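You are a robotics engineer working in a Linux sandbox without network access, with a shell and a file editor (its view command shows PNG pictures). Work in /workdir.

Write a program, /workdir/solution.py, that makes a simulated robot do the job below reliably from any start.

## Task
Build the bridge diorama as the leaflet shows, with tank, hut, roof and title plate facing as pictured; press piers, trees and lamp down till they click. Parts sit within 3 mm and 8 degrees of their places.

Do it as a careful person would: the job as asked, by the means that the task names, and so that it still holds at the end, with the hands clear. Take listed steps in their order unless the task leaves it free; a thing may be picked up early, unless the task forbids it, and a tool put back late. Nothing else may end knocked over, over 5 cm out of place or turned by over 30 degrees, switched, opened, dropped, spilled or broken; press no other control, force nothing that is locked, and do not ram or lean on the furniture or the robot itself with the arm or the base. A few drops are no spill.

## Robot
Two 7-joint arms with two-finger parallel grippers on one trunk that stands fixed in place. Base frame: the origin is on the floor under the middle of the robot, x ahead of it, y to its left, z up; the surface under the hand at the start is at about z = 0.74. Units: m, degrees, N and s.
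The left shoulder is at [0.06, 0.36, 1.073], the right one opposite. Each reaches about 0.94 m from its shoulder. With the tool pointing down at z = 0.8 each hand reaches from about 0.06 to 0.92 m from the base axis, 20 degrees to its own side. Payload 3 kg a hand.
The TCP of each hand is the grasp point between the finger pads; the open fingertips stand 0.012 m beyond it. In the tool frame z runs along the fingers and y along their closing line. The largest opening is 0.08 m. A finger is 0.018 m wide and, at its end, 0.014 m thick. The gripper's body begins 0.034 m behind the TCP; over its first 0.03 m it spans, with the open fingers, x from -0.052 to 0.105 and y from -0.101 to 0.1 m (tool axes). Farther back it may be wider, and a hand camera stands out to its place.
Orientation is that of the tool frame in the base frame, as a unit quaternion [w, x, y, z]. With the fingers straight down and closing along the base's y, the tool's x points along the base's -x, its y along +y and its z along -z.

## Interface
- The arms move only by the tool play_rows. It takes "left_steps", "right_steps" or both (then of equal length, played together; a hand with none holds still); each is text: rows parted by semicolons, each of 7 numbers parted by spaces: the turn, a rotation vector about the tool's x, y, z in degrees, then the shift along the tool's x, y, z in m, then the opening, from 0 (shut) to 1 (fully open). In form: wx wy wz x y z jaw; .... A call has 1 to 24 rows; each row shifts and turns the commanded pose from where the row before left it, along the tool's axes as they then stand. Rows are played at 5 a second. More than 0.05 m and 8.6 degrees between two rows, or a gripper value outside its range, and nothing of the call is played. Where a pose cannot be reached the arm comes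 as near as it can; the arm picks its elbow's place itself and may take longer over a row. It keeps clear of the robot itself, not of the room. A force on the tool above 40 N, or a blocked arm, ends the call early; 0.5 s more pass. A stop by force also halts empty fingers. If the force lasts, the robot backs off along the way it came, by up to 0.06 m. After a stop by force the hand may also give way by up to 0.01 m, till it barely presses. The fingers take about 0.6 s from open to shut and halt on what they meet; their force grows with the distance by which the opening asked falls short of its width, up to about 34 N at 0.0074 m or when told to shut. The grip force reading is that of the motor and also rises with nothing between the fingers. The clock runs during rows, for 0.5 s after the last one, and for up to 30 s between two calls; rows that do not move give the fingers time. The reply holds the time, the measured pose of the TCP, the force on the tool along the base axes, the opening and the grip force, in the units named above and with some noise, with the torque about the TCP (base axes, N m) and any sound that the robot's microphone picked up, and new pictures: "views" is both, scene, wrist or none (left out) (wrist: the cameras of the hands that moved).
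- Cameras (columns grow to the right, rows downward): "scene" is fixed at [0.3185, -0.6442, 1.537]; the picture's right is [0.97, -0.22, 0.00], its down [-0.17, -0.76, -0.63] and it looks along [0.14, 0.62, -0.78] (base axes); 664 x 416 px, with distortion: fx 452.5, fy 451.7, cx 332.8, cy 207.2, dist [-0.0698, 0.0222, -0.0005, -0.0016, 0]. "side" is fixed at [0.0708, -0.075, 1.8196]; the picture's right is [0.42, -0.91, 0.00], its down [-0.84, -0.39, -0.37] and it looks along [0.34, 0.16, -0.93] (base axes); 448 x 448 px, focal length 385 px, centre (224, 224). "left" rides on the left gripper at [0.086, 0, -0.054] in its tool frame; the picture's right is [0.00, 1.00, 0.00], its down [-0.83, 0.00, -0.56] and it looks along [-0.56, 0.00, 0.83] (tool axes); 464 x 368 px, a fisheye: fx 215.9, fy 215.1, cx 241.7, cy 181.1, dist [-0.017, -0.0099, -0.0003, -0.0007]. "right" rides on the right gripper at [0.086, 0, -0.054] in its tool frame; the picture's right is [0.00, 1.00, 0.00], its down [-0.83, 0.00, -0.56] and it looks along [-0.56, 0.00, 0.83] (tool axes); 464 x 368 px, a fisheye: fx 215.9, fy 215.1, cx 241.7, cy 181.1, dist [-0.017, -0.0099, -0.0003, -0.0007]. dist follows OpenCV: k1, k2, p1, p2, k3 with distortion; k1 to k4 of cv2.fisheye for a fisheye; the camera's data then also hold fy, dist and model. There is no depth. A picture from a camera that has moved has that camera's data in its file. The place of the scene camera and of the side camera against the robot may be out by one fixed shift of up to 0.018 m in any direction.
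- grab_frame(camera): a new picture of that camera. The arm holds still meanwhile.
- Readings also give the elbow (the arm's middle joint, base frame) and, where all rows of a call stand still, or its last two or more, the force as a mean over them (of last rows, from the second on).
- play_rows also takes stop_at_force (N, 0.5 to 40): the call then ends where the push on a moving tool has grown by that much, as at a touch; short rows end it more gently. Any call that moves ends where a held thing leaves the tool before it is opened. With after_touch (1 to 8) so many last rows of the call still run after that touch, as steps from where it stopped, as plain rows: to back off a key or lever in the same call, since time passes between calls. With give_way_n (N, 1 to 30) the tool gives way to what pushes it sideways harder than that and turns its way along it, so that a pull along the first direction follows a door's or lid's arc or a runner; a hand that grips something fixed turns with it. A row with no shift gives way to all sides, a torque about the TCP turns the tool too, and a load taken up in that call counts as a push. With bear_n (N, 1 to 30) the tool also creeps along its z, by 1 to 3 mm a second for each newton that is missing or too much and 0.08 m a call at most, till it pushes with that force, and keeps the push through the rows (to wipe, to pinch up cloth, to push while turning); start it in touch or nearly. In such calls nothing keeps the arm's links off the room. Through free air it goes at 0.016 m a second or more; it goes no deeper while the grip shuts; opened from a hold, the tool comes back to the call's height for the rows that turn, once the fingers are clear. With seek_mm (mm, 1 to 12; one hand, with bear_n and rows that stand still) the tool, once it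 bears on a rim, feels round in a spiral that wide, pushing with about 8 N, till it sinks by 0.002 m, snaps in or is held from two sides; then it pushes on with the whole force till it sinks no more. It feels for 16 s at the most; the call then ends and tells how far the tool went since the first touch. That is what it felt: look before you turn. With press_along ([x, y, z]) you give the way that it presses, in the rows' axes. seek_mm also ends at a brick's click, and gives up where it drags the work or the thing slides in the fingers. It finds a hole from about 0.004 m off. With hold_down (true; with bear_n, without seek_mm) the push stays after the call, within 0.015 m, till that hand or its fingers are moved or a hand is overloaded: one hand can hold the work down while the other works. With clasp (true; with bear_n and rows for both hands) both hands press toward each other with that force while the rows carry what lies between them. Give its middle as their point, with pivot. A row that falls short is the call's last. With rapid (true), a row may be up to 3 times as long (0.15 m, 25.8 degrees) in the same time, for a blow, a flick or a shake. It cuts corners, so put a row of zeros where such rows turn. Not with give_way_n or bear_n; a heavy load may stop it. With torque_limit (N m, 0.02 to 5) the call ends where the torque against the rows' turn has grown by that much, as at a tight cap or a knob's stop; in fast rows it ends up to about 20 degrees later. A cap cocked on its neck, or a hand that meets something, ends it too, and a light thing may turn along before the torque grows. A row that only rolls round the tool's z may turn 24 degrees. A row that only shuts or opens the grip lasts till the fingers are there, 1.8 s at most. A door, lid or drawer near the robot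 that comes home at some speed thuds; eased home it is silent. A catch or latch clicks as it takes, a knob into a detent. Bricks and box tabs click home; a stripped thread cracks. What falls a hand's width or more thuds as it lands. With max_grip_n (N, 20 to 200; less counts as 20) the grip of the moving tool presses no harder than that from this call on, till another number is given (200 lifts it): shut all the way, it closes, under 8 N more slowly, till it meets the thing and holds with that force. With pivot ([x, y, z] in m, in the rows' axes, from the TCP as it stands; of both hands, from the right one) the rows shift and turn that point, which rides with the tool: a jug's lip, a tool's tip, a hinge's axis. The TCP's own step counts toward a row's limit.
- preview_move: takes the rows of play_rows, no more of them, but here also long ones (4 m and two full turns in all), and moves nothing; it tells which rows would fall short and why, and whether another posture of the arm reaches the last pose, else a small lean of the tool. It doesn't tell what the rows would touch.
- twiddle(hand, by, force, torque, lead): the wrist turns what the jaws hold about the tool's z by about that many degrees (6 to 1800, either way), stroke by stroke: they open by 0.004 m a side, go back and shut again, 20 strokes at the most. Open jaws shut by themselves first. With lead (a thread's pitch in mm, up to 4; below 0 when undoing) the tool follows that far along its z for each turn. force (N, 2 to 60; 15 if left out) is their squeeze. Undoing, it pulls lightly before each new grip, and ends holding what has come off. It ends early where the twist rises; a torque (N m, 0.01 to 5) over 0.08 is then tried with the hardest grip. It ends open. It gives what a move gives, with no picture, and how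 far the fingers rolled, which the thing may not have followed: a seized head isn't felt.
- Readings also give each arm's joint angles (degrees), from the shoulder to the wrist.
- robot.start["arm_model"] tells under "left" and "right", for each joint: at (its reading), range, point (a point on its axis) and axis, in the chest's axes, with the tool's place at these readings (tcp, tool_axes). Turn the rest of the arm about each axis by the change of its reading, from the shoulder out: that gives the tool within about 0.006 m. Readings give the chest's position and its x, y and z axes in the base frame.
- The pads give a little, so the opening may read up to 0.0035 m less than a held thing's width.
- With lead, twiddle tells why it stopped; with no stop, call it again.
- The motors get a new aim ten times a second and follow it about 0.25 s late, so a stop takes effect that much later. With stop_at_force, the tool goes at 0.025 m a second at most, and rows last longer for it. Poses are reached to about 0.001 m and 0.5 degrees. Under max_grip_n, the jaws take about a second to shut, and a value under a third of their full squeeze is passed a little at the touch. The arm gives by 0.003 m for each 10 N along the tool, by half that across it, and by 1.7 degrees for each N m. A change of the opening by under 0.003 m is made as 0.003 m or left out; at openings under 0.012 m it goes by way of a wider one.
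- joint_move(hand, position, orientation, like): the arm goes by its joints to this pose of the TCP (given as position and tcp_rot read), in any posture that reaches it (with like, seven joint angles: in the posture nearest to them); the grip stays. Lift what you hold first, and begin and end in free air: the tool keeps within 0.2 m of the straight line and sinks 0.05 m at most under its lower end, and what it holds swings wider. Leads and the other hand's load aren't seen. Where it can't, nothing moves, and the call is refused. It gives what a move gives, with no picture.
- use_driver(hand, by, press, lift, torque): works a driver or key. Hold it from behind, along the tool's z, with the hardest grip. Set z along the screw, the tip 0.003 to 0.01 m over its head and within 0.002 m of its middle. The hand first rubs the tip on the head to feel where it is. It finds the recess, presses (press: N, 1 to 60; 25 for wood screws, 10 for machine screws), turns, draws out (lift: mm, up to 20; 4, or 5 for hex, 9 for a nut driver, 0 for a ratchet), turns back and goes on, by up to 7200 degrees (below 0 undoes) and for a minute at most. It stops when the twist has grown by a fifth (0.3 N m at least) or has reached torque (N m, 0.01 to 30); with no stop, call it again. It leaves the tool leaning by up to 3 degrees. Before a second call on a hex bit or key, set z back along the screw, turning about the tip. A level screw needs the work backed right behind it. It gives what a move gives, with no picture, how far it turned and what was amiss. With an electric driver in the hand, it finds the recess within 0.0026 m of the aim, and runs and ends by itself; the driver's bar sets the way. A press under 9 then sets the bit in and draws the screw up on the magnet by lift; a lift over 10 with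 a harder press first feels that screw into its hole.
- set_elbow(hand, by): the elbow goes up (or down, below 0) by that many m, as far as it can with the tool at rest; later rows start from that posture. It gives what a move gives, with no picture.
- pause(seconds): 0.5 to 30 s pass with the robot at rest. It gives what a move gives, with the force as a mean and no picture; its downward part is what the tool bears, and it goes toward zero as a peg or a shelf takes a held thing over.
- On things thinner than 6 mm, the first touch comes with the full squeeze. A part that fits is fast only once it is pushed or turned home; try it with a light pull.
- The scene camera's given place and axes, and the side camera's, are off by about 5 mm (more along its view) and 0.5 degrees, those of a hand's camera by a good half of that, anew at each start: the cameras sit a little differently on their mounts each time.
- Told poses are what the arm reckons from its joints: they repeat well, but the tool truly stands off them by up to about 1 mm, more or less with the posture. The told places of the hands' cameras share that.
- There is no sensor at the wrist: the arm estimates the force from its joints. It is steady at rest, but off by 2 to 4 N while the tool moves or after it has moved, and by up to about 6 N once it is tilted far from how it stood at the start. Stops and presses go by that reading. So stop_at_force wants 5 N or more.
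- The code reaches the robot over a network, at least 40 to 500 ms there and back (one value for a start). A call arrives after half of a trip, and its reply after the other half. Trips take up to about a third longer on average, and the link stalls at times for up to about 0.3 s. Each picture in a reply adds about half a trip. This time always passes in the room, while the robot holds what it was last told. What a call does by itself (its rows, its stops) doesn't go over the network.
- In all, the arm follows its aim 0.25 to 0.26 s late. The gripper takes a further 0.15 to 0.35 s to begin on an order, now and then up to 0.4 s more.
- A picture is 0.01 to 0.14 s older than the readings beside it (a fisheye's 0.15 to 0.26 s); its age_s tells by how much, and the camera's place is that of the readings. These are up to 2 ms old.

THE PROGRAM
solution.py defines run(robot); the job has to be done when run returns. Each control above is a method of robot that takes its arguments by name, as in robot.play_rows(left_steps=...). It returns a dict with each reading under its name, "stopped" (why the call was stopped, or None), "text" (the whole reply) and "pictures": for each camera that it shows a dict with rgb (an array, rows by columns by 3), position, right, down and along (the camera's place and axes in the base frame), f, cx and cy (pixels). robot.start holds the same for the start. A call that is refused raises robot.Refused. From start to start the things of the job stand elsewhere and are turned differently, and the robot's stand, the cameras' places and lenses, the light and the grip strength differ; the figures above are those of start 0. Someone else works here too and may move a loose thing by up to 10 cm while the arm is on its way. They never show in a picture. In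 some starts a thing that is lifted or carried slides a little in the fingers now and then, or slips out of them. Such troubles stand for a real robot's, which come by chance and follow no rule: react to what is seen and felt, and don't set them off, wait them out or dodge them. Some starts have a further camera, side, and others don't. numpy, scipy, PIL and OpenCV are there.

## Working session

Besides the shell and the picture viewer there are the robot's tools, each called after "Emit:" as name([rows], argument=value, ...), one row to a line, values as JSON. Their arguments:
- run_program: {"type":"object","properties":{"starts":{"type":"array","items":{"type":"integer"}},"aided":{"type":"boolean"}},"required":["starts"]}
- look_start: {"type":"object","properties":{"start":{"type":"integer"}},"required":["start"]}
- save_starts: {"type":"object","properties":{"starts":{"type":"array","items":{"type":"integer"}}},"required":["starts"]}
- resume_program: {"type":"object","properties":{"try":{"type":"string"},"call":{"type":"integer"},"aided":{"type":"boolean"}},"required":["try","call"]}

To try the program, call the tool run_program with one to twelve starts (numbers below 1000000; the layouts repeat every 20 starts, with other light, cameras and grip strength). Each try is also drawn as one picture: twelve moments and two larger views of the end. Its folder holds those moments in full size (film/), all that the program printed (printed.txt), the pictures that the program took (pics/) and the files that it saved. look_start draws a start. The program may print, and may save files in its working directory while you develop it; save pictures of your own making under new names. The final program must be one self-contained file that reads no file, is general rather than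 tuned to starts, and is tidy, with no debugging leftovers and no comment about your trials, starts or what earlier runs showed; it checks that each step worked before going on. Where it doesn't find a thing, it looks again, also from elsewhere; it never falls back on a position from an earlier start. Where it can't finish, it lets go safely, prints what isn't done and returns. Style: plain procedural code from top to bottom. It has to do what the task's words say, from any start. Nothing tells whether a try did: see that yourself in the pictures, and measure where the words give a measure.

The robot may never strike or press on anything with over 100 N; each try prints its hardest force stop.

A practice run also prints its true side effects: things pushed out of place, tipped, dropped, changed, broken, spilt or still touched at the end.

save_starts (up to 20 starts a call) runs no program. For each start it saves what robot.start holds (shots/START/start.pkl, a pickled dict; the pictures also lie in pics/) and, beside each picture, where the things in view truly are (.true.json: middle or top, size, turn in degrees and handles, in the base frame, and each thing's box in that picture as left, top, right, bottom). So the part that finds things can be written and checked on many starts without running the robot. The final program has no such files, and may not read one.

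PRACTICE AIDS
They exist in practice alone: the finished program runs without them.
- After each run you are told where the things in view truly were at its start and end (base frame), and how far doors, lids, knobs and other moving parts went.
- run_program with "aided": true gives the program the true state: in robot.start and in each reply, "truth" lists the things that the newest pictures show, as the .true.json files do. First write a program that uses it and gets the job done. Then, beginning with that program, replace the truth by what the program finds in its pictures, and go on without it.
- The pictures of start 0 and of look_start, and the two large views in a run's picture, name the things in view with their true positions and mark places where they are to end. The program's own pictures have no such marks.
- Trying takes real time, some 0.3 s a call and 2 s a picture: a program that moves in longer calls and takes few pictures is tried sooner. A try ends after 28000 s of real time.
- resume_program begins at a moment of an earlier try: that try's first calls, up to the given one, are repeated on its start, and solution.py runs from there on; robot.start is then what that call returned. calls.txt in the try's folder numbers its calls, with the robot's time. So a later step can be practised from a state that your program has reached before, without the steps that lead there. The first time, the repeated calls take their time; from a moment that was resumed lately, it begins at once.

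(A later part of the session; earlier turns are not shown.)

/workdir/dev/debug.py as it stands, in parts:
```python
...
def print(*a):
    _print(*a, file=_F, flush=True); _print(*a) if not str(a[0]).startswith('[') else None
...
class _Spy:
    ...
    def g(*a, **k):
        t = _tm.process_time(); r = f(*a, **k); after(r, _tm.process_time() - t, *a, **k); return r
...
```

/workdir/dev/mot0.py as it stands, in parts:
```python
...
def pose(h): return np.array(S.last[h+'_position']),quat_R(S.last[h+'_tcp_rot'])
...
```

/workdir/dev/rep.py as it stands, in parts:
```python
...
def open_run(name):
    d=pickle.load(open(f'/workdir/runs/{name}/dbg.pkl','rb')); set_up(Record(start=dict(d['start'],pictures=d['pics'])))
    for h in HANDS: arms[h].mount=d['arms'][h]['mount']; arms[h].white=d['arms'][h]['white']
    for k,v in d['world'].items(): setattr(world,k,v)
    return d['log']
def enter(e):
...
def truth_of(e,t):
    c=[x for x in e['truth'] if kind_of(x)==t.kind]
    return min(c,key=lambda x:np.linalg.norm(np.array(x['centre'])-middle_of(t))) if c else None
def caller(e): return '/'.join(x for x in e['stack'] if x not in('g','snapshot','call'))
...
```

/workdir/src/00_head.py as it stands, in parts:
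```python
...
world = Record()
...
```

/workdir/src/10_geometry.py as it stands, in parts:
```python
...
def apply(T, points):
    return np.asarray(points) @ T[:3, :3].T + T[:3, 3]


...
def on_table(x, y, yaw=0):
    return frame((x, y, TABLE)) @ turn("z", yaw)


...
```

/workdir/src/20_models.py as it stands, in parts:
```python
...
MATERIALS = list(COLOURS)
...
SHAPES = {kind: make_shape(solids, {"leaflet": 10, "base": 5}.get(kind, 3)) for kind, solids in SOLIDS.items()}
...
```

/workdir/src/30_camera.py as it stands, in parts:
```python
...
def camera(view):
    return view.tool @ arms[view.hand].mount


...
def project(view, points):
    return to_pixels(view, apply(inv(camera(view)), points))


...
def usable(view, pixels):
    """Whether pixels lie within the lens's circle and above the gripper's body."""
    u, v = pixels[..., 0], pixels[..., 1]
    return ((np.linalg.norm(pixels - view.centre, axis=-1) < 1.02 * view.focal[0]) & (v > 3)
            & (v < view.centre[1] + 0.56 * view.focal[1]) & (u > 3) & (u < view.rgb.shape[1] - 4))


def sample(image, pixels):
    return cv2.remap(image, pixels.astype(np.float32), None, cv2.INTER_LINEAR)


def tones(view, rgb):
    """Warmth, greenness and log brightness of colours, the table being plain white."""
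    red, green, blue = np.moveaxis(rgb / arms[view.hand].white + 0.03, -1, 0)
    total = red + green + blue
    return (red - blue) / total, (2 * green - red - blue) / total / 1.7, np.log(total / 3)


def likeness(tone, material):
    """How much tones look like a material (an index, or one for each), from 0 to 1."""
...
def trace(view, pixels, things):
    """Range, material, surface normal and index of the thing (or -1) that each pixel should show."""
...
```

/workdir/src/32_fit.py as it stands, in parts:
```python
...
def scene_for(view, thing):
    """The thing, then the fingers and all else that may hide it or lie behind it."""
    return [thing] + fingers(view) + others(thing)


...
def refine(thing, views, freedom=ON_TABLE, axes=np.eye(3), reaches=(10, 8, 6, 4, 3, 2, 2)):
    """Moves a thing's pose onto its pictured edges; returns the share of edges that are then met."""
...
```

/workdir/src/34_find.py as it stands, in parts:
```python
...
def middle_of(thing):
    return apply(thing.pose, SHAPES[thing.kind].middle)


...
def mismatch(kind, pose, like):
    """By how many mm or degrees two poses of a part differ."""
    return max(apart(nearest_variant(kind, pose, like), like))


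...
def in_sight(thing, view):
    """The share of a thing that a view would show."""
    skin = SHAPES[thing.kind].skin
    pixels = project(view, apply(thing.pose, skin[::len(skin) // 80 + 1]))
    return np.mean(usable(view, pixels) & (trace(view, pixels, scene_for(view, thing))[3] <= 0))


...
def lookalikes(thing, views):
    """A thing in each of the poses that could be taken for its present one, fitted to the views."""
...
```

```bash
cd /workdir && cat dev/debug.py; cat dev/drops.py
```

```text
# ================================================================ DEBUG (development only)
import pickle as _pk, time as _tm, traceback as _tb, copy as _cp
np.set_printoptions(precision=1, suppress=True, linewidth=200)
_D = Record(n=0, truth=[], now=[], log=[], depth=0, calls=0)
def _kind(x):
    n = x['name'].split()[-1]; n = {'model': 'tank'}.get(n, n)
    if x['name'] == 'diorama leaflet': return 'leaflet'
    return n if n in SHAPES and n != 'leaflet' else None
def _err(t):
    c = [x for x in _D.truth if _kind(x) == t.kind]
    if not c: return '(no truth)'
    m = middle_of(t); x = min(c, key=lambda x: np.linalg.norm(np.array(x['centre']) - m))
    tilt = math.degrees(math.acos(np.clip(t.pose[2, 2], -1, 1)))
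    yaw = math.degrees(math.atan2(t.pose[1, 0], t.pose[0, 0])); n = 360 / SYMMETRY.get(t.kind, 1)
    dy = f"yaw {(yaw - x['yaw'] + n / 2) % n - n / 2:.1f}" if tilt < 45 and n > 40 else ''
    return f"est-true {(m - x['centre']) / MM} {dy} tilt {tilt:.1f}/{x['tilt']}"
def _seat(t):
    c = [x for x in _D.truth if _kind(x) == t.kind]; b = [x for x in _D.truth if _kind(x) == 'base']
    if not c or not b: return ''
    x = min(c, key=lambda x: np.linalg.norm(np.array(x['centre']) - middle_of(t))); b = b[0]
    p = apply(inv(on_table(*b['centre'][:2], b['yaw'])), x['centre']) / MM
    return f"TRUE on base {p[:2]} foot {(x['foot_top_z'][0] - TABLE) / MM:.1f} mid {p[2]:.1f} yaw {(x['yaw'] - b['yaw'] + 180) % 360 - 180:.1f} tilt {x['tilt']}"
_F = open('log.txt', 'w')
_print = print
def print(*a):
    _print(*a, file=_F, flush=True); _print(*a) if not str(a[0]).startswith('[') else None
def _say(*a): print(f"[{_D.calls} {world.reading['time']:.0f}s p{_D.n}]", *a)
class _Spy:
    def __init__(s, r): s.r = r; s.start = r.start; s.Refused = r.Refused
    def __getattr__(s, name):
        def call(**k):
            _D.calls += 1
            try: r = getattr(s.r, name)(**k)
            except s.Refused as e: _say('  REFUSED', name, e); raise
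            t = r.get('truth', []); _D.now = t['things'] if isinstance(t, dict) else t
            if name == 'grab_frame':
                t = r.get('truth', []); _D.truth = t['things'] if isinstance(t, dict) else t; _D.n += 1
                p = dict(r['pictures'][k['camera']]); p['rgb'] = cv2.imencode('.png', p['rgb'])[1]
                _D.log.append(dict(hand=k['camera'], pic=p, truth=_D.truth, call=_D.calls, stack=[f.name for f in _tb.extract_stack()][-7:-2],
                                   reading={a: b for a, b in world.reading.items() if a not in ('pictures', 'text', 'truth', 'arm_model')},
                                   things=[_cp.deepcopy(vars(t)) for t in world.things]))
            if (r.get('stopped') and 'as much as was asked' not in r['stopped']) or r.get('heard', 'snap') != 'snap': _say('  ', name, 'stopped:', r.get('stopped'), 'heard:', r.get('heard'))
            if getattr(world, 'leaflet', None) and name != 'grab_frame':
                for h in HANDS:
                    if not arms[h].parked:
                        c, rad = arm_balls(h, np.radians(r[h + '_joint angles'])[None]); d = outside(SHAPES['leaflet'], apply(inv(world.leaflet.pose), c[0, :12])).min(1) - rad[:12]
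                        if d.min() < 0.004: _say('  CLOSE to leaflet', name, h, d.argmin(), round(d.min() / MM, 1))
            if 'seek_mm' in k: _say('  SEEK', r['text'].split('chest axes')[-1][-260:].replace('\n', ' '))
            return r
        return call
def _wrap(name, after):
    f = globals()[name]
    def g(*a, **k):
        t = _tm.process_time(); r = f(*a, **k); after(r, _tm.process_time() - t, *a, **k); return r
    globals()[name] = g
def _vis(v): return f"{v.hand[0]} {v.cost:.1f}" + (f" w{v.grasp.width} tilt{math.degrees(math.acos(min(1, -(v.pose @ v.grasp.pose)[2, 2]))):.0f} at {v.pose[:2, 3] / MM}" if hasattr(v, 'pose') else ' held')
def _sv(r, t):
    _say(f'survey cpu {t:.0f}', [x.kind for x in world.things], {h: ((inv(arms[h].told_mount) @ arms[h].mount)[:3, 3] / MM) for h in HANDS})
_wrap('survey', _sv)
_wrap('plan_move', lambda r, t, p, g: _say(f'PLAN {p.kind} cpu {t:.1f}:', r[0], *([_vis(r[1]), f'gcost {r[1].grasp.cost:.1f} sag {r[1].grasp.sag:.0f}', '>', _vis(r[2]) if r[0] != 'pass' else ''] if r[0] else [])))
_wrap('spot_again', lambda r, t, p, v: _say(f'  spot {p.kind} {r} cpu {t:.1f}', _err(p)))
_wrap('settle_facing', lambda r, t, p, v: _say(f'  facing {r}', _err(p)) if p.kind in LOOKALIKES else None)
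_wrap('pick', lambda r, t, p, v: _say(f'  pick {r} gap {gap(v.hand):.1f}'))
_wrap('look_at_load', lambda v, t, p: _say(f'  load gap {v.gap:.1f} slid {(p.pose[:3, 3] - (v.tool @ inv(p.grasp.pose))[:3, 3]) / MM}', _err(p)))
_wrap('follow_base', lambda r, t, v: _say('    base', _err(world.base)))
def _tap(r, t, p, s):
    c = [x for x in _D.now if _kind(x) == p.kind]; b = [x for x in _D.now if _kind(x) == 'base']; o = ''
    if c and b:
        x = min(c, key=lambda x: np.linalg.norm(np.array(x['centre']) - apply(world.base.pose @ s, SHAPES[p.kind].middle))); b = b[0]
        B = on_table(*b['centre'][:2], b['yaw']); e = (apply(inv(B), x['centre']) - apply(s, SHAPES[p.kind].middle)) / MM
        ty = unit(tool_pose(p.hand)[:3, 1] * (1, 1, 0)); w = B[:3, :3] @ e
        o = f"TRUE off base-axes {e} tap-axes [{w @ np.cross(ty, (0, 0, 1)):.1f} {w @ ty:.1f}] yaw {(x['yaw'] - b['yaw'] + 45) % 90 - 45:.1f} tilt {x['tilt']}"
    _say(f'    TAP {p.kind} height {r:.1f} F', np.array(world.reading[p.hand + '_contact_force']), o)
_wrap('height_over', _tap)
_wrap('press', lambda r, t, h, u: _say(f'    press {r} F {push(h) - u:.1f} (unloaded {u})'))
_wrap('sits_right', lambda r, t, p, v: _say(f'  SITS {p.kind} {r}', _err(p), _seat(p)))
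_wrap('is_seated', lambda r, t, p, h, doubtful: _say(f'  SEATED {p.kind} {r}', _seat(p)))
_wrap('examine', lambda r, t, p, at: _say(f'  examined {p.kind} {r} cpu {t:.0f} at {at[:2] / MM}', _err(p)))
_wrap('hand_over', lambda r, t, p, v: _say(f'  handed over, gap {gap(p.hand):.1f}'))
_wrap('set_jaws', lambda r, t, h, mm: _say(f'    shut {h} gap {gap(h):.1f}') if mm == 0 else None)
_run = run
def run(robot):
    try: _run(_Spy(robot))
    except Exception: print(_tb.format_exc())
    _say('END cpu', round(_tm.process_time()))
    _pk.dump(dict(log=_D.log, start={k: v for k, v in robot.start.items() if k != 'pictures'}, pics=robot.start['pictures'],
                  arms={h: dict(mount=arms[h].mount, white=getattr(arms[h], 'white', None)) for h in HANDS},
                  world={k: getattr(world, k, None) for k in ('front', 'back', 'left', 'right', 'clutter')}, final=[vars(t) for t in world.things]), open('dbg.pkl', 'wb'))
_wrap('calibrate_on_base', lambda r, t, v: _say(f'  calibrated {r}', _err(world.base)))
_wrap('look_for', lambda r, t, k, v: _say(f'  look_for {k}', _err(r) if r else None))
_recover = recover
def recover(t):
    if not isinstance(t, Trouble): print('EXC ' + _tb.format_exc())
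    _recover(t)
_wrap('gets_boxed_in', lambda r, t, p: _say(f'  BOXED {p.kind}') if r else None)

# practice harness: every part is let fall once on a laden move
_R = np.random.default_rng(int(_tm.time() * 1e3) % 2 ** 31); _travel = travel; _dropped = set()
def travel(hand, q, target):
    part = arms[hand].load
    if part and part.name not in _dropped and _R.random() < (0.5 if part.kind in CLICKING and part.grasp.final is False else 1):
        _dropped.add(part.name); park(other(hand)); arms[hand].parked = False
        way = route(hand, q, arms[other(hand)].q)
        if way:
            stops = [arms[hand].q] + way; i = _R.integers(len(way)); f = _R.random()
            for via in way[:i]: swing(hand, via, forward(hand, via[None])[0][0])
            A, B = (forward(hand, (stops[i] + (stops[i + 1] - stops[i]) * g)[None])[0][0] for g in (f * 0.8, f * 0.8 + 0.2))
            A, B = shift(z=_R.random() * 30) @ A, shift(z=20) @ B
            qa = inverse(hand, A[None], (stops[i] + (stops[i + 1] - stops[i]) * f * 0.8)[None])[0][0]
            swing(hand, qa, A)
            d = A[:3, :3].T @ (B[:3, 3] - A[:3, 3]); d *= min(1, 0.1 / np.linalg.norm(d)); w = _R.normal(0, 2.5, 3).clip(-4.5, 4.5)
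            jaw = min(1, (gap(hand) + 20) / 80)
            rows = ';'.join(' '.join(f'{v:.5f}' for v in (*w, *d / 4, jaw)) for _ in range(4))
            take_reading(world.robot.play_rows(**{hand + '_steps': rows})); arms[hand].aim = tool_pose(hand)
            arms[hand].load = None; set_jaws(hand, 0); arms[hand].load = part
            _say(f'DROPPED {part.kind}')
            raise Trouble(f'the {part.kind} was let fall')
    return _travel(hand, q, target)
_fill = fill_seat
def fill_seat(kind, seat):
    r = _fill(kind, seat)
    if not r: _say('FAILED', kind)
    if not r and kind not in ('pier', 'deck', 'hut'):
        clear_hands()
        for t in world.things:
            if t.kind == kind and t.seat is None and t.handled: t.seat = inv(world.base.pose) @ t.pose; t.lost = False; t.clicked = True; return t
    return r
```

```bash
cd /workdir && grep -n "hut" runs/041_start8/log.txt | cut -c1-200 | head -40
```

```text
2:[68 102s p20] survey cpu 53 ['base', 'leaflet', 'deck', 'tank', 'roof', 'truss', 'truss', 'plate', 'tree', 'tree', 'pier', 'pier', 'hut', 'lamp'] {'left': array([-1.4,  0.2,  2.6]), 'right': array([
6:[76 145s p21]     shut left gap 14.7
11:[95 177s p23]     shut left gap 19.5
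14:[99 184s p23]     shut left gap 0.0
21:[124 227s p28]     shut left gap 19.5
32:[150 273s p31]     shut left gap 14.7
37:[168 304s p33]     shut left gap 19.5
40:[173 313s p33]     shut left gap 0.0
47:[197 358s p38]     shut left gap 14.7
57:[224 405s p42]     shut left gap 19.5
67:[248 445s p45]     shut left gap 55.0
69:[252 454s p45]     shut left gap 0.0
75:[277 496s p50]     shut left gap 55.4
89:[306 556s p56]     shut right gap 49.6
91:[310 563s p56]     shut right gap 0.0
99:[334 606s p61]     shut right gap 29.4
102:[343 622s p62]     shut left gap 51.2
108:[362 655s p64]     shut left gap 49.6
120:[384 691s p68]     shut left gap 4.5
122:[389 700s p68]     shut left gap 0.0
127:[405 734s p72]     shut left gap 0.0
131:[433 788s p77]     shut left gap 33.3
134:[444 809s p78]     shut right gap 5.1
140:[464 846s p80]     shut left gap 4.5
151:[485 877s p84]     shut left gap 4.5
153:[489 883s p84]     shut left gap 0.0
159:[513 925s p89]     shut left gap 33.3
162:[523 944s p90]     shut right gap 5.1
168:[543 979s p92]     shut left gap 4.5
180:[567 1022s p96]     shut right gap 75.2
182:[571 1029s p96]     shut right gap 0.0
189:[594 1074s p101]     shut right gap 18.2
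192:[605 1095s p102]     shut left gap 75.5
199:[625 1132s p104]     shut left gap 75.5
209:[639 1156s p107] PLAN hut cpu 0.8: insert r 0.2 w36 tilt0 at [358.7 -70.7] gcost 0.0 sag 0 > r 0.2 w36 tilt0 at [ 549.  -119.4]
210:[646 1178s p108]   spot hut True cpu 2.9 est-true [-0.1  0.5  0. ] yaw -179.6 tilt 0.0/0
214:[649 1184s p109] PLAN hut cpu 0.8: insert r 0.2 w36 tilt0 at [357.9 -70.5] gcost 0.0 sag 0 > r 0.2 w36 tilt0 at [ 549.  -119.4]
215:[654 1193s p110]   spot hut True cpu 1.8 est-true [ 0.7 -0.1  0. ] yaw 0.1 tilt 0.0/0
216:[657 1201s p110]     shut right gap 35.8
218:[661 1208s p110]     shut right gap 0.0
```

```bash
cd /workdir && sed -n 218,262p runs/041_start8/log.txt | cut -c1-200
```

```text
[661 1208s p110]     shut right gap 0.0
[661 1208s p110] DROPPED hut
Setback: the hut was let fall.
[675 1225s p114]   facing False est-true [ 0.2  0.3 -0. ] yaw -0.0 tilt 0.0/0
[678 1243s p115]   facing True est-true [-0.1  0.3  0. ] yaw 179.6 tilt 0.0/0
[678 1243s p115]   examined hut True cpu 21 at [430.1 -76.9] est-true [-0.1  0.3  0. ] yaw 179.6 tilt 0.0/0
[678 1243s p115] PLAN hut cpu 0.6: insert r 0.2 w36 tilt0 at [312.9   3.2] gcost 0.0 sag 0 > r 0.2 w36 tilt0 at [ 549.  -119.4]
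[684 1260s p116]   spot hut True cpu 0.2 est-true [-0.1  0.5  0. ] yaw 179.7 tilt 0.0/0
[687 1266s p116]     shut right gap 35.8
[688 1268s p116]   pick True gap 35.8
[692 1272s p117]   load gap 35.8 slid [0.1 0.4 0.1] est-true [ 0.3  1.  -0. ] yaw 179.8 tilt 0.2/0
[692 1272s p117]     base est-true [0.8 0.  0.5] yaw -0.3 tilt 0.0/0
[695 1278s p118]   load gap 35.8 slid [ 0.1  0.5 -0. ] est-true [ 0.3  0.9 -0.1] yaw 179.7 tilt 0.1/0
[695 1278s p118]     base est-true [0.5 0.4 0.5] yaw -0.2 tilt 0.0/0
[697 1282s p118]     TAP hut height 0.1 F [-0.1  0.2  0.3] TRUE off base-axes [0.4 0.8 0. ] tap-axes [-0.4 -0.8] yaw 0.0 tilt 0
[701 1287s p119]     base est-true [ 0.8 -0.1  0.5] yaw -0.3 tilt 0.0/0
[701 1287s p119]   facing False est-true [-0.2  0.8 -0. ] yaw 89.8 tilt 0.0/0
[701 1287s p119]   SEATED hut True TRUE on base [120.4  57.7] foot 42.0 mid 59.0 yaw -180.0 tilt 0
[701 1287s p119] PLAN roof cpu 0.5: insert r 0.2 w42 tilt15 at [ 372.9 -215. ] gcost 0.3 sag 0 > r 1.0 w42 tilt15 at [ 548.4 -118.6]
[705 1295s p120]   spot roof True cpu 0.5 est-true [0.5 0.6 0.6] yaw 0.3 tilt 0.0/0
[708 1301s p120]     shut right gap 41.3
[709 1303s p120]   pick True gap 41.3
[712 1308s p120]     shut right gap 0.0
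[712 1308s p120] DROPPED roof
Setback: the roof was let fall.
[726 1326s p124]   examined roof False cpu 4 at [ 521.1 -135.3] est-true [-24.9 164.7   7.1] yaw -80.9 tilt 19.3/149
[739 1346s p128]   examined roof False cpu 3 at [529.8  12.9] est-true [-24.9 164.7   7.1] yaw -80.9 tilt 19.3/149
[777 1400s p140]   examined roof True cpu 5 at [ 558. -294.] est-true [ 0.1  0.4 -0. ]  tilt 149.3/149
[777 1400s p140] PLAN roof cpu 1.9: pass r 0.0 w42.000000000651724 tilt0 at [ 543.8 -305.1] gcost 0.1 sag 0 > 
[782 1414s p141]   spot roof True cpu 0.1 est-true [-0.   0.4 -0. ]  tilt 149.3/149
[785 1419s p141]     shut right gap 41.6
[786 1421s p141]   pick True gap 41.6
[790 1426s p142]   load gap 41.6 slid [-0.1  0.3 -0.1] est-true [0.3 0.3 0. ]  tilt 102.2/103
[795 1436s p142]     shut left gap 42.9
[797 1440s p142]   handed over, gap 42.9
[797 1440s p142] PLAN roof cpu 1.0: lay l 0.0 held gcost 0.4 sag 0 > l 0.0 w44.400000000000006 tilt0 at [552.7 355. ]
[802 1450s p143]   load gap 42.9 slid [ 0.4  0.3 -0.5] est-true [0.8 0.3 0.1] yaw -0.1 tilt 0.6/0
[807 1458s p143] PLAN roof cpu 0.4: insert l 0.0 w42 tilt0 at [552.7 355. ] gcost 0.0 sag 0 > l 1.1 w42 tilt0 at [ 548.4 -118.6]
[812 1465s p144]   spot roof True cpu 0.7 est-true [0.8 0.1 0.6] yaw 0.3 tilt 0.0/0
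[815 1472s p144]     shut left gap 41.9
[816 1474s p144]   pick True gap 41.9
[819 1477s p145]   load gap 41.9 slid [0.3 0.1 0.3] est-true [ 0.6 -0.4  0.2] yaw -0.3 tilt 0.2/0
[819 1477s p145]     base est-true [ 0.9 -0.8  0.5] yaw -0.3 tilt 0.0/0
[822 1482s p146]   load gap 41.9 slid [0.3 0.1 0.3] est-true [ 0.6 -0.   0.4] yaw -0.2 tilt 0.3/0
[822 1482s p146]     base est-true [ 1.  -0.5  0.5] yaw -0.3 tilt 0.0/0
```

```bash
cd /workdir && export OMP_NUM_THREADS=1 OPENBLAS_NUM_THREADS=1 && cat > tmp/t94.py <<'EOF'
exec(open('/workdir/dev/rep.py').read())
log=open_run('041_start8')
es=[e for e in log if 661<e['call']<=678]
views=[enter(e) for e in es]
hut=[t for t in world.things if t.kind=='hut'][0]
print([ (e['call'],caller(e)) for e in es])
tr=truth_of(es[-1],hut); print(tr['centre'],tr['yaw'])
hut.pose=on_table(*tr['centre'][:2],tr['yaw']); hut.tumbled=True; hut.lost=False
def contest(thing,views):
    guesses=lookalikes(thing,views)
    q=np.array([500.0*len(views)*g.quality for g in guesses]); px=[]
    for view in views:
        corners = np.concatenate([project(view, apply(guess.pose, SHAPES[thing.kind].vertices)) for guess in guesses])
        (left, top), (right, bottom) = corners.min(0), corners.max(0)
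        pixels = np.mgrid[left:right:1.5, top:bottom:1.5].reshape(2, -1).T
        tone = tones(view, sample(view.rgb, pixels[None])[0])
        px.append([likeness(tone, trace(view, pixels, scene_for(view, guess))[1]) @ usable(view, pixels) for guess in guesses])
    px=np.array(px); px-=px[:,:1]
    for i in np.argsort(-(q+px.sum(0)))[:6]: print(i,round(q[i]-q[0]),np.round(px[:,i]),round(mismatch('hut',guesses[i].pose,thing.pose)))
contest(hut,views[:4]); print(); contest(hut,views)
tiles=[]
for v in views:
    c=project(v,middle_of(hut)[None])[0].astype(int); im=cv2.copyMakeBorder(v.rgb.astype(np.uint8),60,60,60,60,0)[c[1]:c[1]+120,c[0]:c[0]+120]
    tiles.append(cv2.resize(im,None,fx=2.6,fy=2.6,interpolation=cv2.INTER_CUBIC))
cv2.imwrite('tmp/hut8.png',np.hstack(tiles)[...,::-1])
EOF
python3 tmp/t94.py
```

```text
[(666, 'examine/all_round/look_round/look_at/look_from'), (669, 'examine/all_round/look_round/look_at/look_from'), (672, 'examine/all_round/look_round/look_at/look_from'), (675, 'examine/all_round/look_round/look_at/look_from'), (678, 'examine/make_sure/look_round/look_at/look_from')]
[0.313, 0.003, 0.757] 56.0
0 0 [0. 0. 0. 0.] 0
2 12 [ -3.   0. -15. -13.] 180
8 -32 [ -3.   0. -14. -12.] 180
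23 -125 [41.  0.  6. 15.] 124
17 -186 [30.  0. -8.  4.] 116
14 -155 [ 16.   0. -14.  -8.] 178

2 56 [ -1.   0. -14.  -9.  11.] 180
0 0 [0. 0. 0. 0. 0.] 0
8 -22 [ -1.   0. -13. -11. -58.] 180
14 -132 [ 18.   0. -17.   2.  -5.] 179
3 -131 [-39.   0. -19.  -2. -24.] 91
4 -170 [ 15.   0. -16.  -1. -42.] 90
```

View /workdir/tmp/hut8.png

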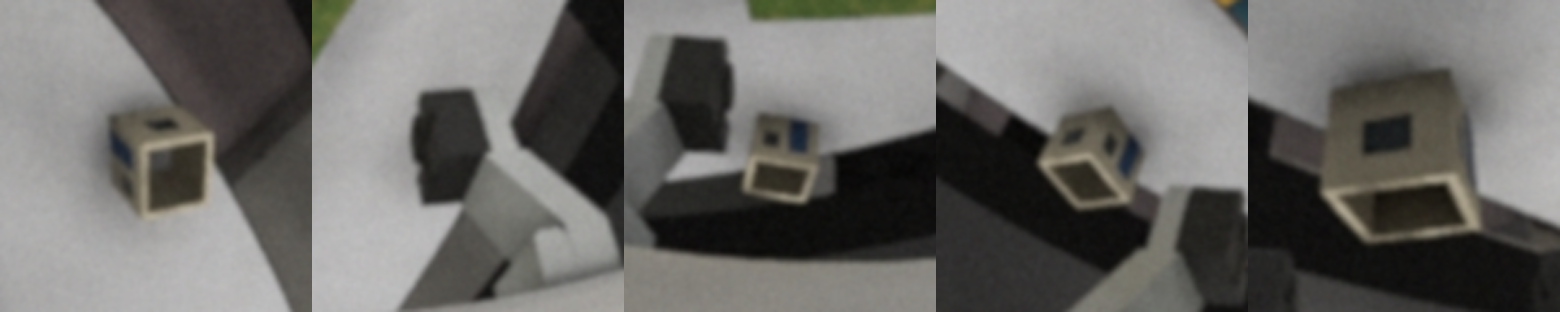

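```bash
cd /workdir && cat src/30_camera.py && export OMP_NUM_THREADS=1 OPENBLAS_NUM_THREADS=1 && cat >> tmp/t94.py <<'EOF'
refine(hut,views)
for v in views:
    corners=project(v,apply(hut.pose,SHAPES['hut'].vertices)); (l,t),(r,b)=corners.min(0),corners.max(0)
    pixels=np.mgrid[l:r:1,t:b:1].reshape(2,-1).T
    tone=tones(v,sample(v.rgb,pixels[None])[0]); m=trace(v,pixels,scene_for(v,hut))[1]
    for name in ('door','glass','wall'):
        k=m==MATERIALS.index(name)
        if k.sum()>3: print(name,k.sum(),np.round([np.median(x[k]) for x in tone],3).tolist(),'like own %.2f wall %.2f'%(likeness(tone,m)[k].mean(),likeness(tone,MATERIALS.index('wall'))[k].mean()))
    print()
EOF
python3 tmp/t94.py | tail -22
```

```text
# ---------------------------------------------------------------- pictures

def told_camera(picture):
    axes = np.array([picture["right"], picture["down"], picture["along"]]).T
    return frame(picture["position"], Rotation.from_matrix(axes).as_matrix())


def make_view(hand, picture):
    """A hand camera's picture with the tool pose that it was taken from."""
    tool = told_camera(picture) @ inv(arms[hand].told_mount)
    tool[:3, 3] = world.reading[hand + "_position"]
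    angles = np.linspace(0, 1.5, 600)
    return Record(hand=hand, tool=tool, gap=world.reading[hand + "_finger_gap"] / MM,
                  rgb=cv2.GaussianBlur(picture["rgb"].astype(np.float32), (0, 0), 0.6), angles=angles,
                  radii=angles * np.polyval([*picture["dist"][::-1], 1], angles ** 2),
                  focal=np.array([picture["f"], picture["fy"]]), centre=np.array([picture["cx"], picture["cy"]]))


def camera(view):
    return view.tool @ arms[view.hand].mount


def to_pixels(view, local):
    """Pixels of points given in the camera's axes."""
    across = np.hypot(local[..., 0], local[..., 1]) + 1e-12
    radius = np.interp(np.arctan2(across, local[..., 2]), view.angles, view.radii)
    return local[..., :2] * (radius / across)[..., None] * view.focal + view.centre


def project(view, points):
    return to_pixels(view, apply(inv(camera(view)), points))


def rays(view, pixels):
    flat = (pixels - view.centre) / view.focal
    radius = np.linalg.norm(flat, axis=-1, keepdims=True) + 1e-12
    angle = np.interp(radius, view.radii, view.angles)
    return np.concatenate([flat / radius * np.sin(angle), np.cos(angle)], -1) @ camera(view)[:3, :3].T


def on_level(view, directions, height=TABLE):
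    """Where rays from the camera meet a level plane."""
    eye = camera(view)[:3, 3]
    return eye + unit(directions) * ((height - eye[2]) / np.minimum(unit(directions)[..., 2:], -0.05))


def usable(view, pixels):
    """Whether pixels lie within the lens's circle and above the gripper's body."""
    u, v = pixels[..., 0], pixels[..., 1]
    return ((np.linalg.norm(pixels - view.centre, axis=-1) < 1.02 * view.focal[0]) & (v > 3)
            & (v < view.centre[1] + 0.56 * view.focal[1]) & (u > 3) & (u < view.rgb.shape[1] - 4))


def sample(image, pixels):
    return cv2.remap(image, pixels.astype(np.float32), None, cv2.INTER_LINEAR)


def tones(view, rgb):
    """Warmth, greenness and log brightness of colours, the table being plain white."""
    red, green, blue = np.moveaxis(rgb / arms[view.hand].white + 0.03, -1, 0)
    total = red + green + blue
    return (red - blue) / total, (2 * green - red - blue) / total / 1.7, np.log(total / 3)


def likeness(tone, material):
    """How much tones look like a material (an index, or one for each), from 0 to 1."""
    warmth, greenness, brightness, hue_spread, brightness_spread = np.moveaxis(PALETTE[material], -1, 0)
    strength = np.hypot(warmth, greenness) + 1e-6
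    hue = np.arctan2(greenness, warmth)
    noise = 0.0035 * np.exp(-0.7 * tone[2]) + hue_spread
    along = (tone[0] * np.cos(hue) + tone[1] * np.sin(hue) - strength) / (noise + 0.14 * strength)
    across = (tone[1] * np.cos(hue) - tone[0] * np.sin(hue)) / (noise + 0.03 * strength)
    misfit = along ** 2 + across ** 2 + ((tone[2] - brightness) / brightness_spread) ** 2
    return 1 / (1 + (misfit / 9) ** 3)


def fingers(view):
    return [Record(kind="finger", pose=view.tool @ turn("z", angle) @ shift(y=view.gap / 2)) for angle in (0, 180)]


def trace(view, pixels, things):
    """Range, material, surface normal and index of the thing (or -1) that each pixel should show."""
    eye, directions = camera(view)[:3, 3], rays(view, pixels)
    reach = np.linalg.norm(on_level(view, directions, TABLE - 2 * MM) - eye, axis=1)
    material, index = np.zeros(len(pixels), int), np.full(len(pixels), -1)
    normal = np.tile([0.0, 0.0, 1.0], (len(pixels), 1))
    for i, thing in enumerate(things):
        shape = SHAPES[thing.kind]
        off_line = np.linalg.norm(np.cross(directions, apply(thing.pose, shape.middle) - eye), axis=1)
        near = np.flatnonzero(off_line < shape.radius)
        if len(near):
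            distance, face = cast(shape, apply(inv(thing.pose), eye), directions[near] @ thing.pose[:3, :3])
            first = (distance < reach[near]) & (face >= 0)
            near, face = near[first], face[first]
            reach[near], index[near] = distance[first], i
            material[near] = shape.materials[face]
            normal[near] = shape.normals[face] @ thing.pose[:3, :3].T
    return reach, material, normal, index
0 0 [0. 0. 0. 0. 0.] 0
8 -22 [ -1.   0. -13. -11. -58.] 180
14 -132 [ 18.   0. -17.   2.  -5.] 179
3 -131 [-39.   0. -19.  -2. -24.] 91
4 -170 [ 15.   0. -16.  -1. -42.] 90
door 72 [-0.06400000303983688, -0.009999999776482582, -1.1230000257492065] like own 0.46 wall 0.05
glass 74 [0.041999999433755875, 0.012000000104308128, -0.9610000252723694] like own 0.19 wall 0.95
wall 1235 [0.06199999898672104, 0.014999999664723873, -0.6039999723434448] like own 0.96 wall 0.96


door 98 [-0.08100000023841858, -0.012000000104308128, -1.1740000247955322] like own 0.56 wall 0.04
glass 39 [0.03999999910593033, 0.00800000037997961, -1.0369999408721924] like own 0.28 wall 0.90
wall 660 [0.05999999865889549, 0.014999999664723873, -0.6200000047683716] like own 0.95 wall 0.95

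door 89 [-0.08399999886751175, -0.009999999776482582, -1.128999948501587] like own 0.56 wall 0.04
glass 78 [0.03799999877810478, 0.014000000432133675, -1.034000039100647] like own 0.28 wall 0.89
wall 959 [0.05999999865889549, 0.014999999664723873, -0.6140000224113464] like own 0.95 wall 0.95

door 62 [-0.009999999776482582, -0.0020000000949949026, -0.6690000295639038] like own 0.04 wall 0.16
glass 290 [-0.0020000000949949026, 0.010999999940395355, -1.5570000410079956] like own 0.68 wall 0.45
wall 2995 [0.06499999761581421, 0.017000000923871994, -0.7170000076293945] like own 0.94 wall 0.94
```

```bash
cd /workdir && ls runs | grep -c . ; ls -d runs/*/dbg.pkl | sed 's/runs\///; s/\/dbg.pkl//' | tr '\n' ' '; export OMP_NUM_THREADS=1 OPENBLAS_NUM_THREADS=1 && cat > tmp/t95.py <<'EOF'
exec(open('/workdir/dev/rep.py').read())
out=[]
for run in sys.argv[1:]:
    try: log=open_run(run)
    except Exception as ex: print(run,ex); continue
    for e in log:
        if not e['truth'] or not any(t['kind']=='hut' for t in e['things']): continue
        v=enter(e); hut=[t for t in world.things if t.kind=='hut'][0]
        if hut.hand: continue
        tr=truth_of(e,hut)
        if not tr or tr['tilt']>1: continue
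        hut.pose=on_table(*tr['centre'][:2],tr['yaw']); hut.pose[2,3]=tr['centre'][2]-0.017; hut.lost=False; hut.tumbled=False
        d=np.linalg.norm(camera(v)[:3,3]-middle_of(hut))
        if d>0.28 or in_sight(hut,v)<0.6: continue
        refine(hut,[v]); guesses=lookalikes(hut,[v])
        corners = np.concatenate([project(v, apply(g.pose, SHAPES['hut'].vertices)) for g in guesses])
        (left, top), (right, bottom) = corners.min(0), corners.max(0)
        pixels = np.mgrid[left:right:1.5, top:bottom:1.5].reshape(2, -1).T
        tone = tones(v, sample(v.rgb, pixels[None])[0])
        L=np.array([likeness(tone, trace(v, pixels, scene_for(v, g))[1]) * usable(v, pixels) for g in guesses])
        door=likeness(tone,MATERIALS.index('door'))
        m=[]
        for w in (0,4,8):
            s=L@(1+w*door); m.append(s[0]-s[1:].max()); m.append(s[0]-s[1:].min())
        out.append(m)
        if min(m)<-25: print(run,e['call'],caller(e),round(d,2),np.round(m),flush=True)
out=np.array(out); print(len(out))
for i,w in enumerate((0,4,8)): print(w,'clear right',(out[:,2*i]>35).sum(),'true beaten by >35',(out[:,2*i]<-35).sum(),'>20',(out[:,2*i]<-20).sum(),'worst',out[:,2*i].min())
EOF
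timeout 550 python3 tmp/t95.py $(ls -d runs/03[5-9]*/dbg.pkl runs/041*/dbg.pkl | sed 's/runs\///; s/\/dbg.pkl//')
```

```text
177
014_start0 014_start1 015_start0 015_start10 015_start2 015_start3 015_start4 015_start5 015_start6 015_start7 015_start8 015_start9 016_start0 016_start11 016_start12 016_start13 016_start14 016_start15 016_start16 016_start17 016_start18 016_start19 016_start5 016_start8 017_start21 017_start22 017_start23 017_start24 017_start26 017_start27 017_start29 017_start31 017_start34 017_start35 017_start37 017_start38 018_start20 018_start25 018_start28 018_start30 018_start32 018_start33 018_start36 018_start39 020_start40 020_start41 022_start42 022_start43 022_start44 022_start45 022_start46 022_start47 022_start48 022_start49 022_start50 022_start51 027_start52 027_start53 027_start54 027_start55 027_start56 027_start57 027_start58 027_start59 027_start60 027_start61 028_start61 028_start62 028_start63 028_start64 028_start65 028_start66 028_start67 028_start68 028_start69 028_start70 029_start67 029_start71 029_start72 029_start73 029_start74 029_start75 029_start76 029_start77 029_start78 029_start79 031_start73 032_start80 032_start81 032_start82 032_start83 032_start84 032_start85 033_start86 033_start87 033_start88 033_start89 033_start90 033_start91 033_start92 033_start93 033_start94 033_start95 039_start113 039_start116 039_start96 039_start97 039_start98 039_start99 040_start1 040_start13 040_start14 040_start17 041_start13 041_start14 041_start3 041_start8 041_start8 701 fill_seat/advance/insert/is_seated 0.16 [-25. 104. -25. 107. -25. 110.]
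041_start8 723 examine/all_round/look_round/look_at/look_from 0.21 [-25.  61.  -6.  82.  12. 103.]
199
0 clear right 70 true beaten by >35 0 >20 5 worst -25.410156
4 clear right 98 true beaten by >35 0 >20 4 worst -25.450928
8 clear right 106 true beaten by >35 0 >20 4 worst -25.4917
```

```bash
cd /workdir && export OMP_NUM_THREADS=1 OPENBLAS_NUM_THREADS=1 && (timeout 550 python3 tmp/t95.py $(ls -d runs/03[23]*/dbg.pkl | sed 's/runs\///; s/\/dbg.pkl//') > tmp/a.txt &) ; timeout 550 python3 tmp/t95.py $(ls -d runs/02[789]*/dbg.pkl | sed 's/runs\///; s/\/dbg.pkl//'); sleep 5; cat tmp/a.txt
```

```text
367
0 clear right 164 true beaten by >35 0 >20 1 worst -20.880371
4 clear right 211 true beaten by >35 0 >20 1 worst -21.762695
8 clear right 220 true beaten by >35 0 >20 3 worst -22.645142
032_start83 717 examine/all_round/look_round/look_at/look_from 0.2 [-32.  77. -34.  78. -36.  79.]
210
0 clear right 89 true beaten by >35 0 >20 4 worst -31.7771
4 clear right 112 true beaten by >35 0 >20 4 worst -33.703735
8 clear right 115 true beaten by >35 1 >20 4 worst -35.63037
```

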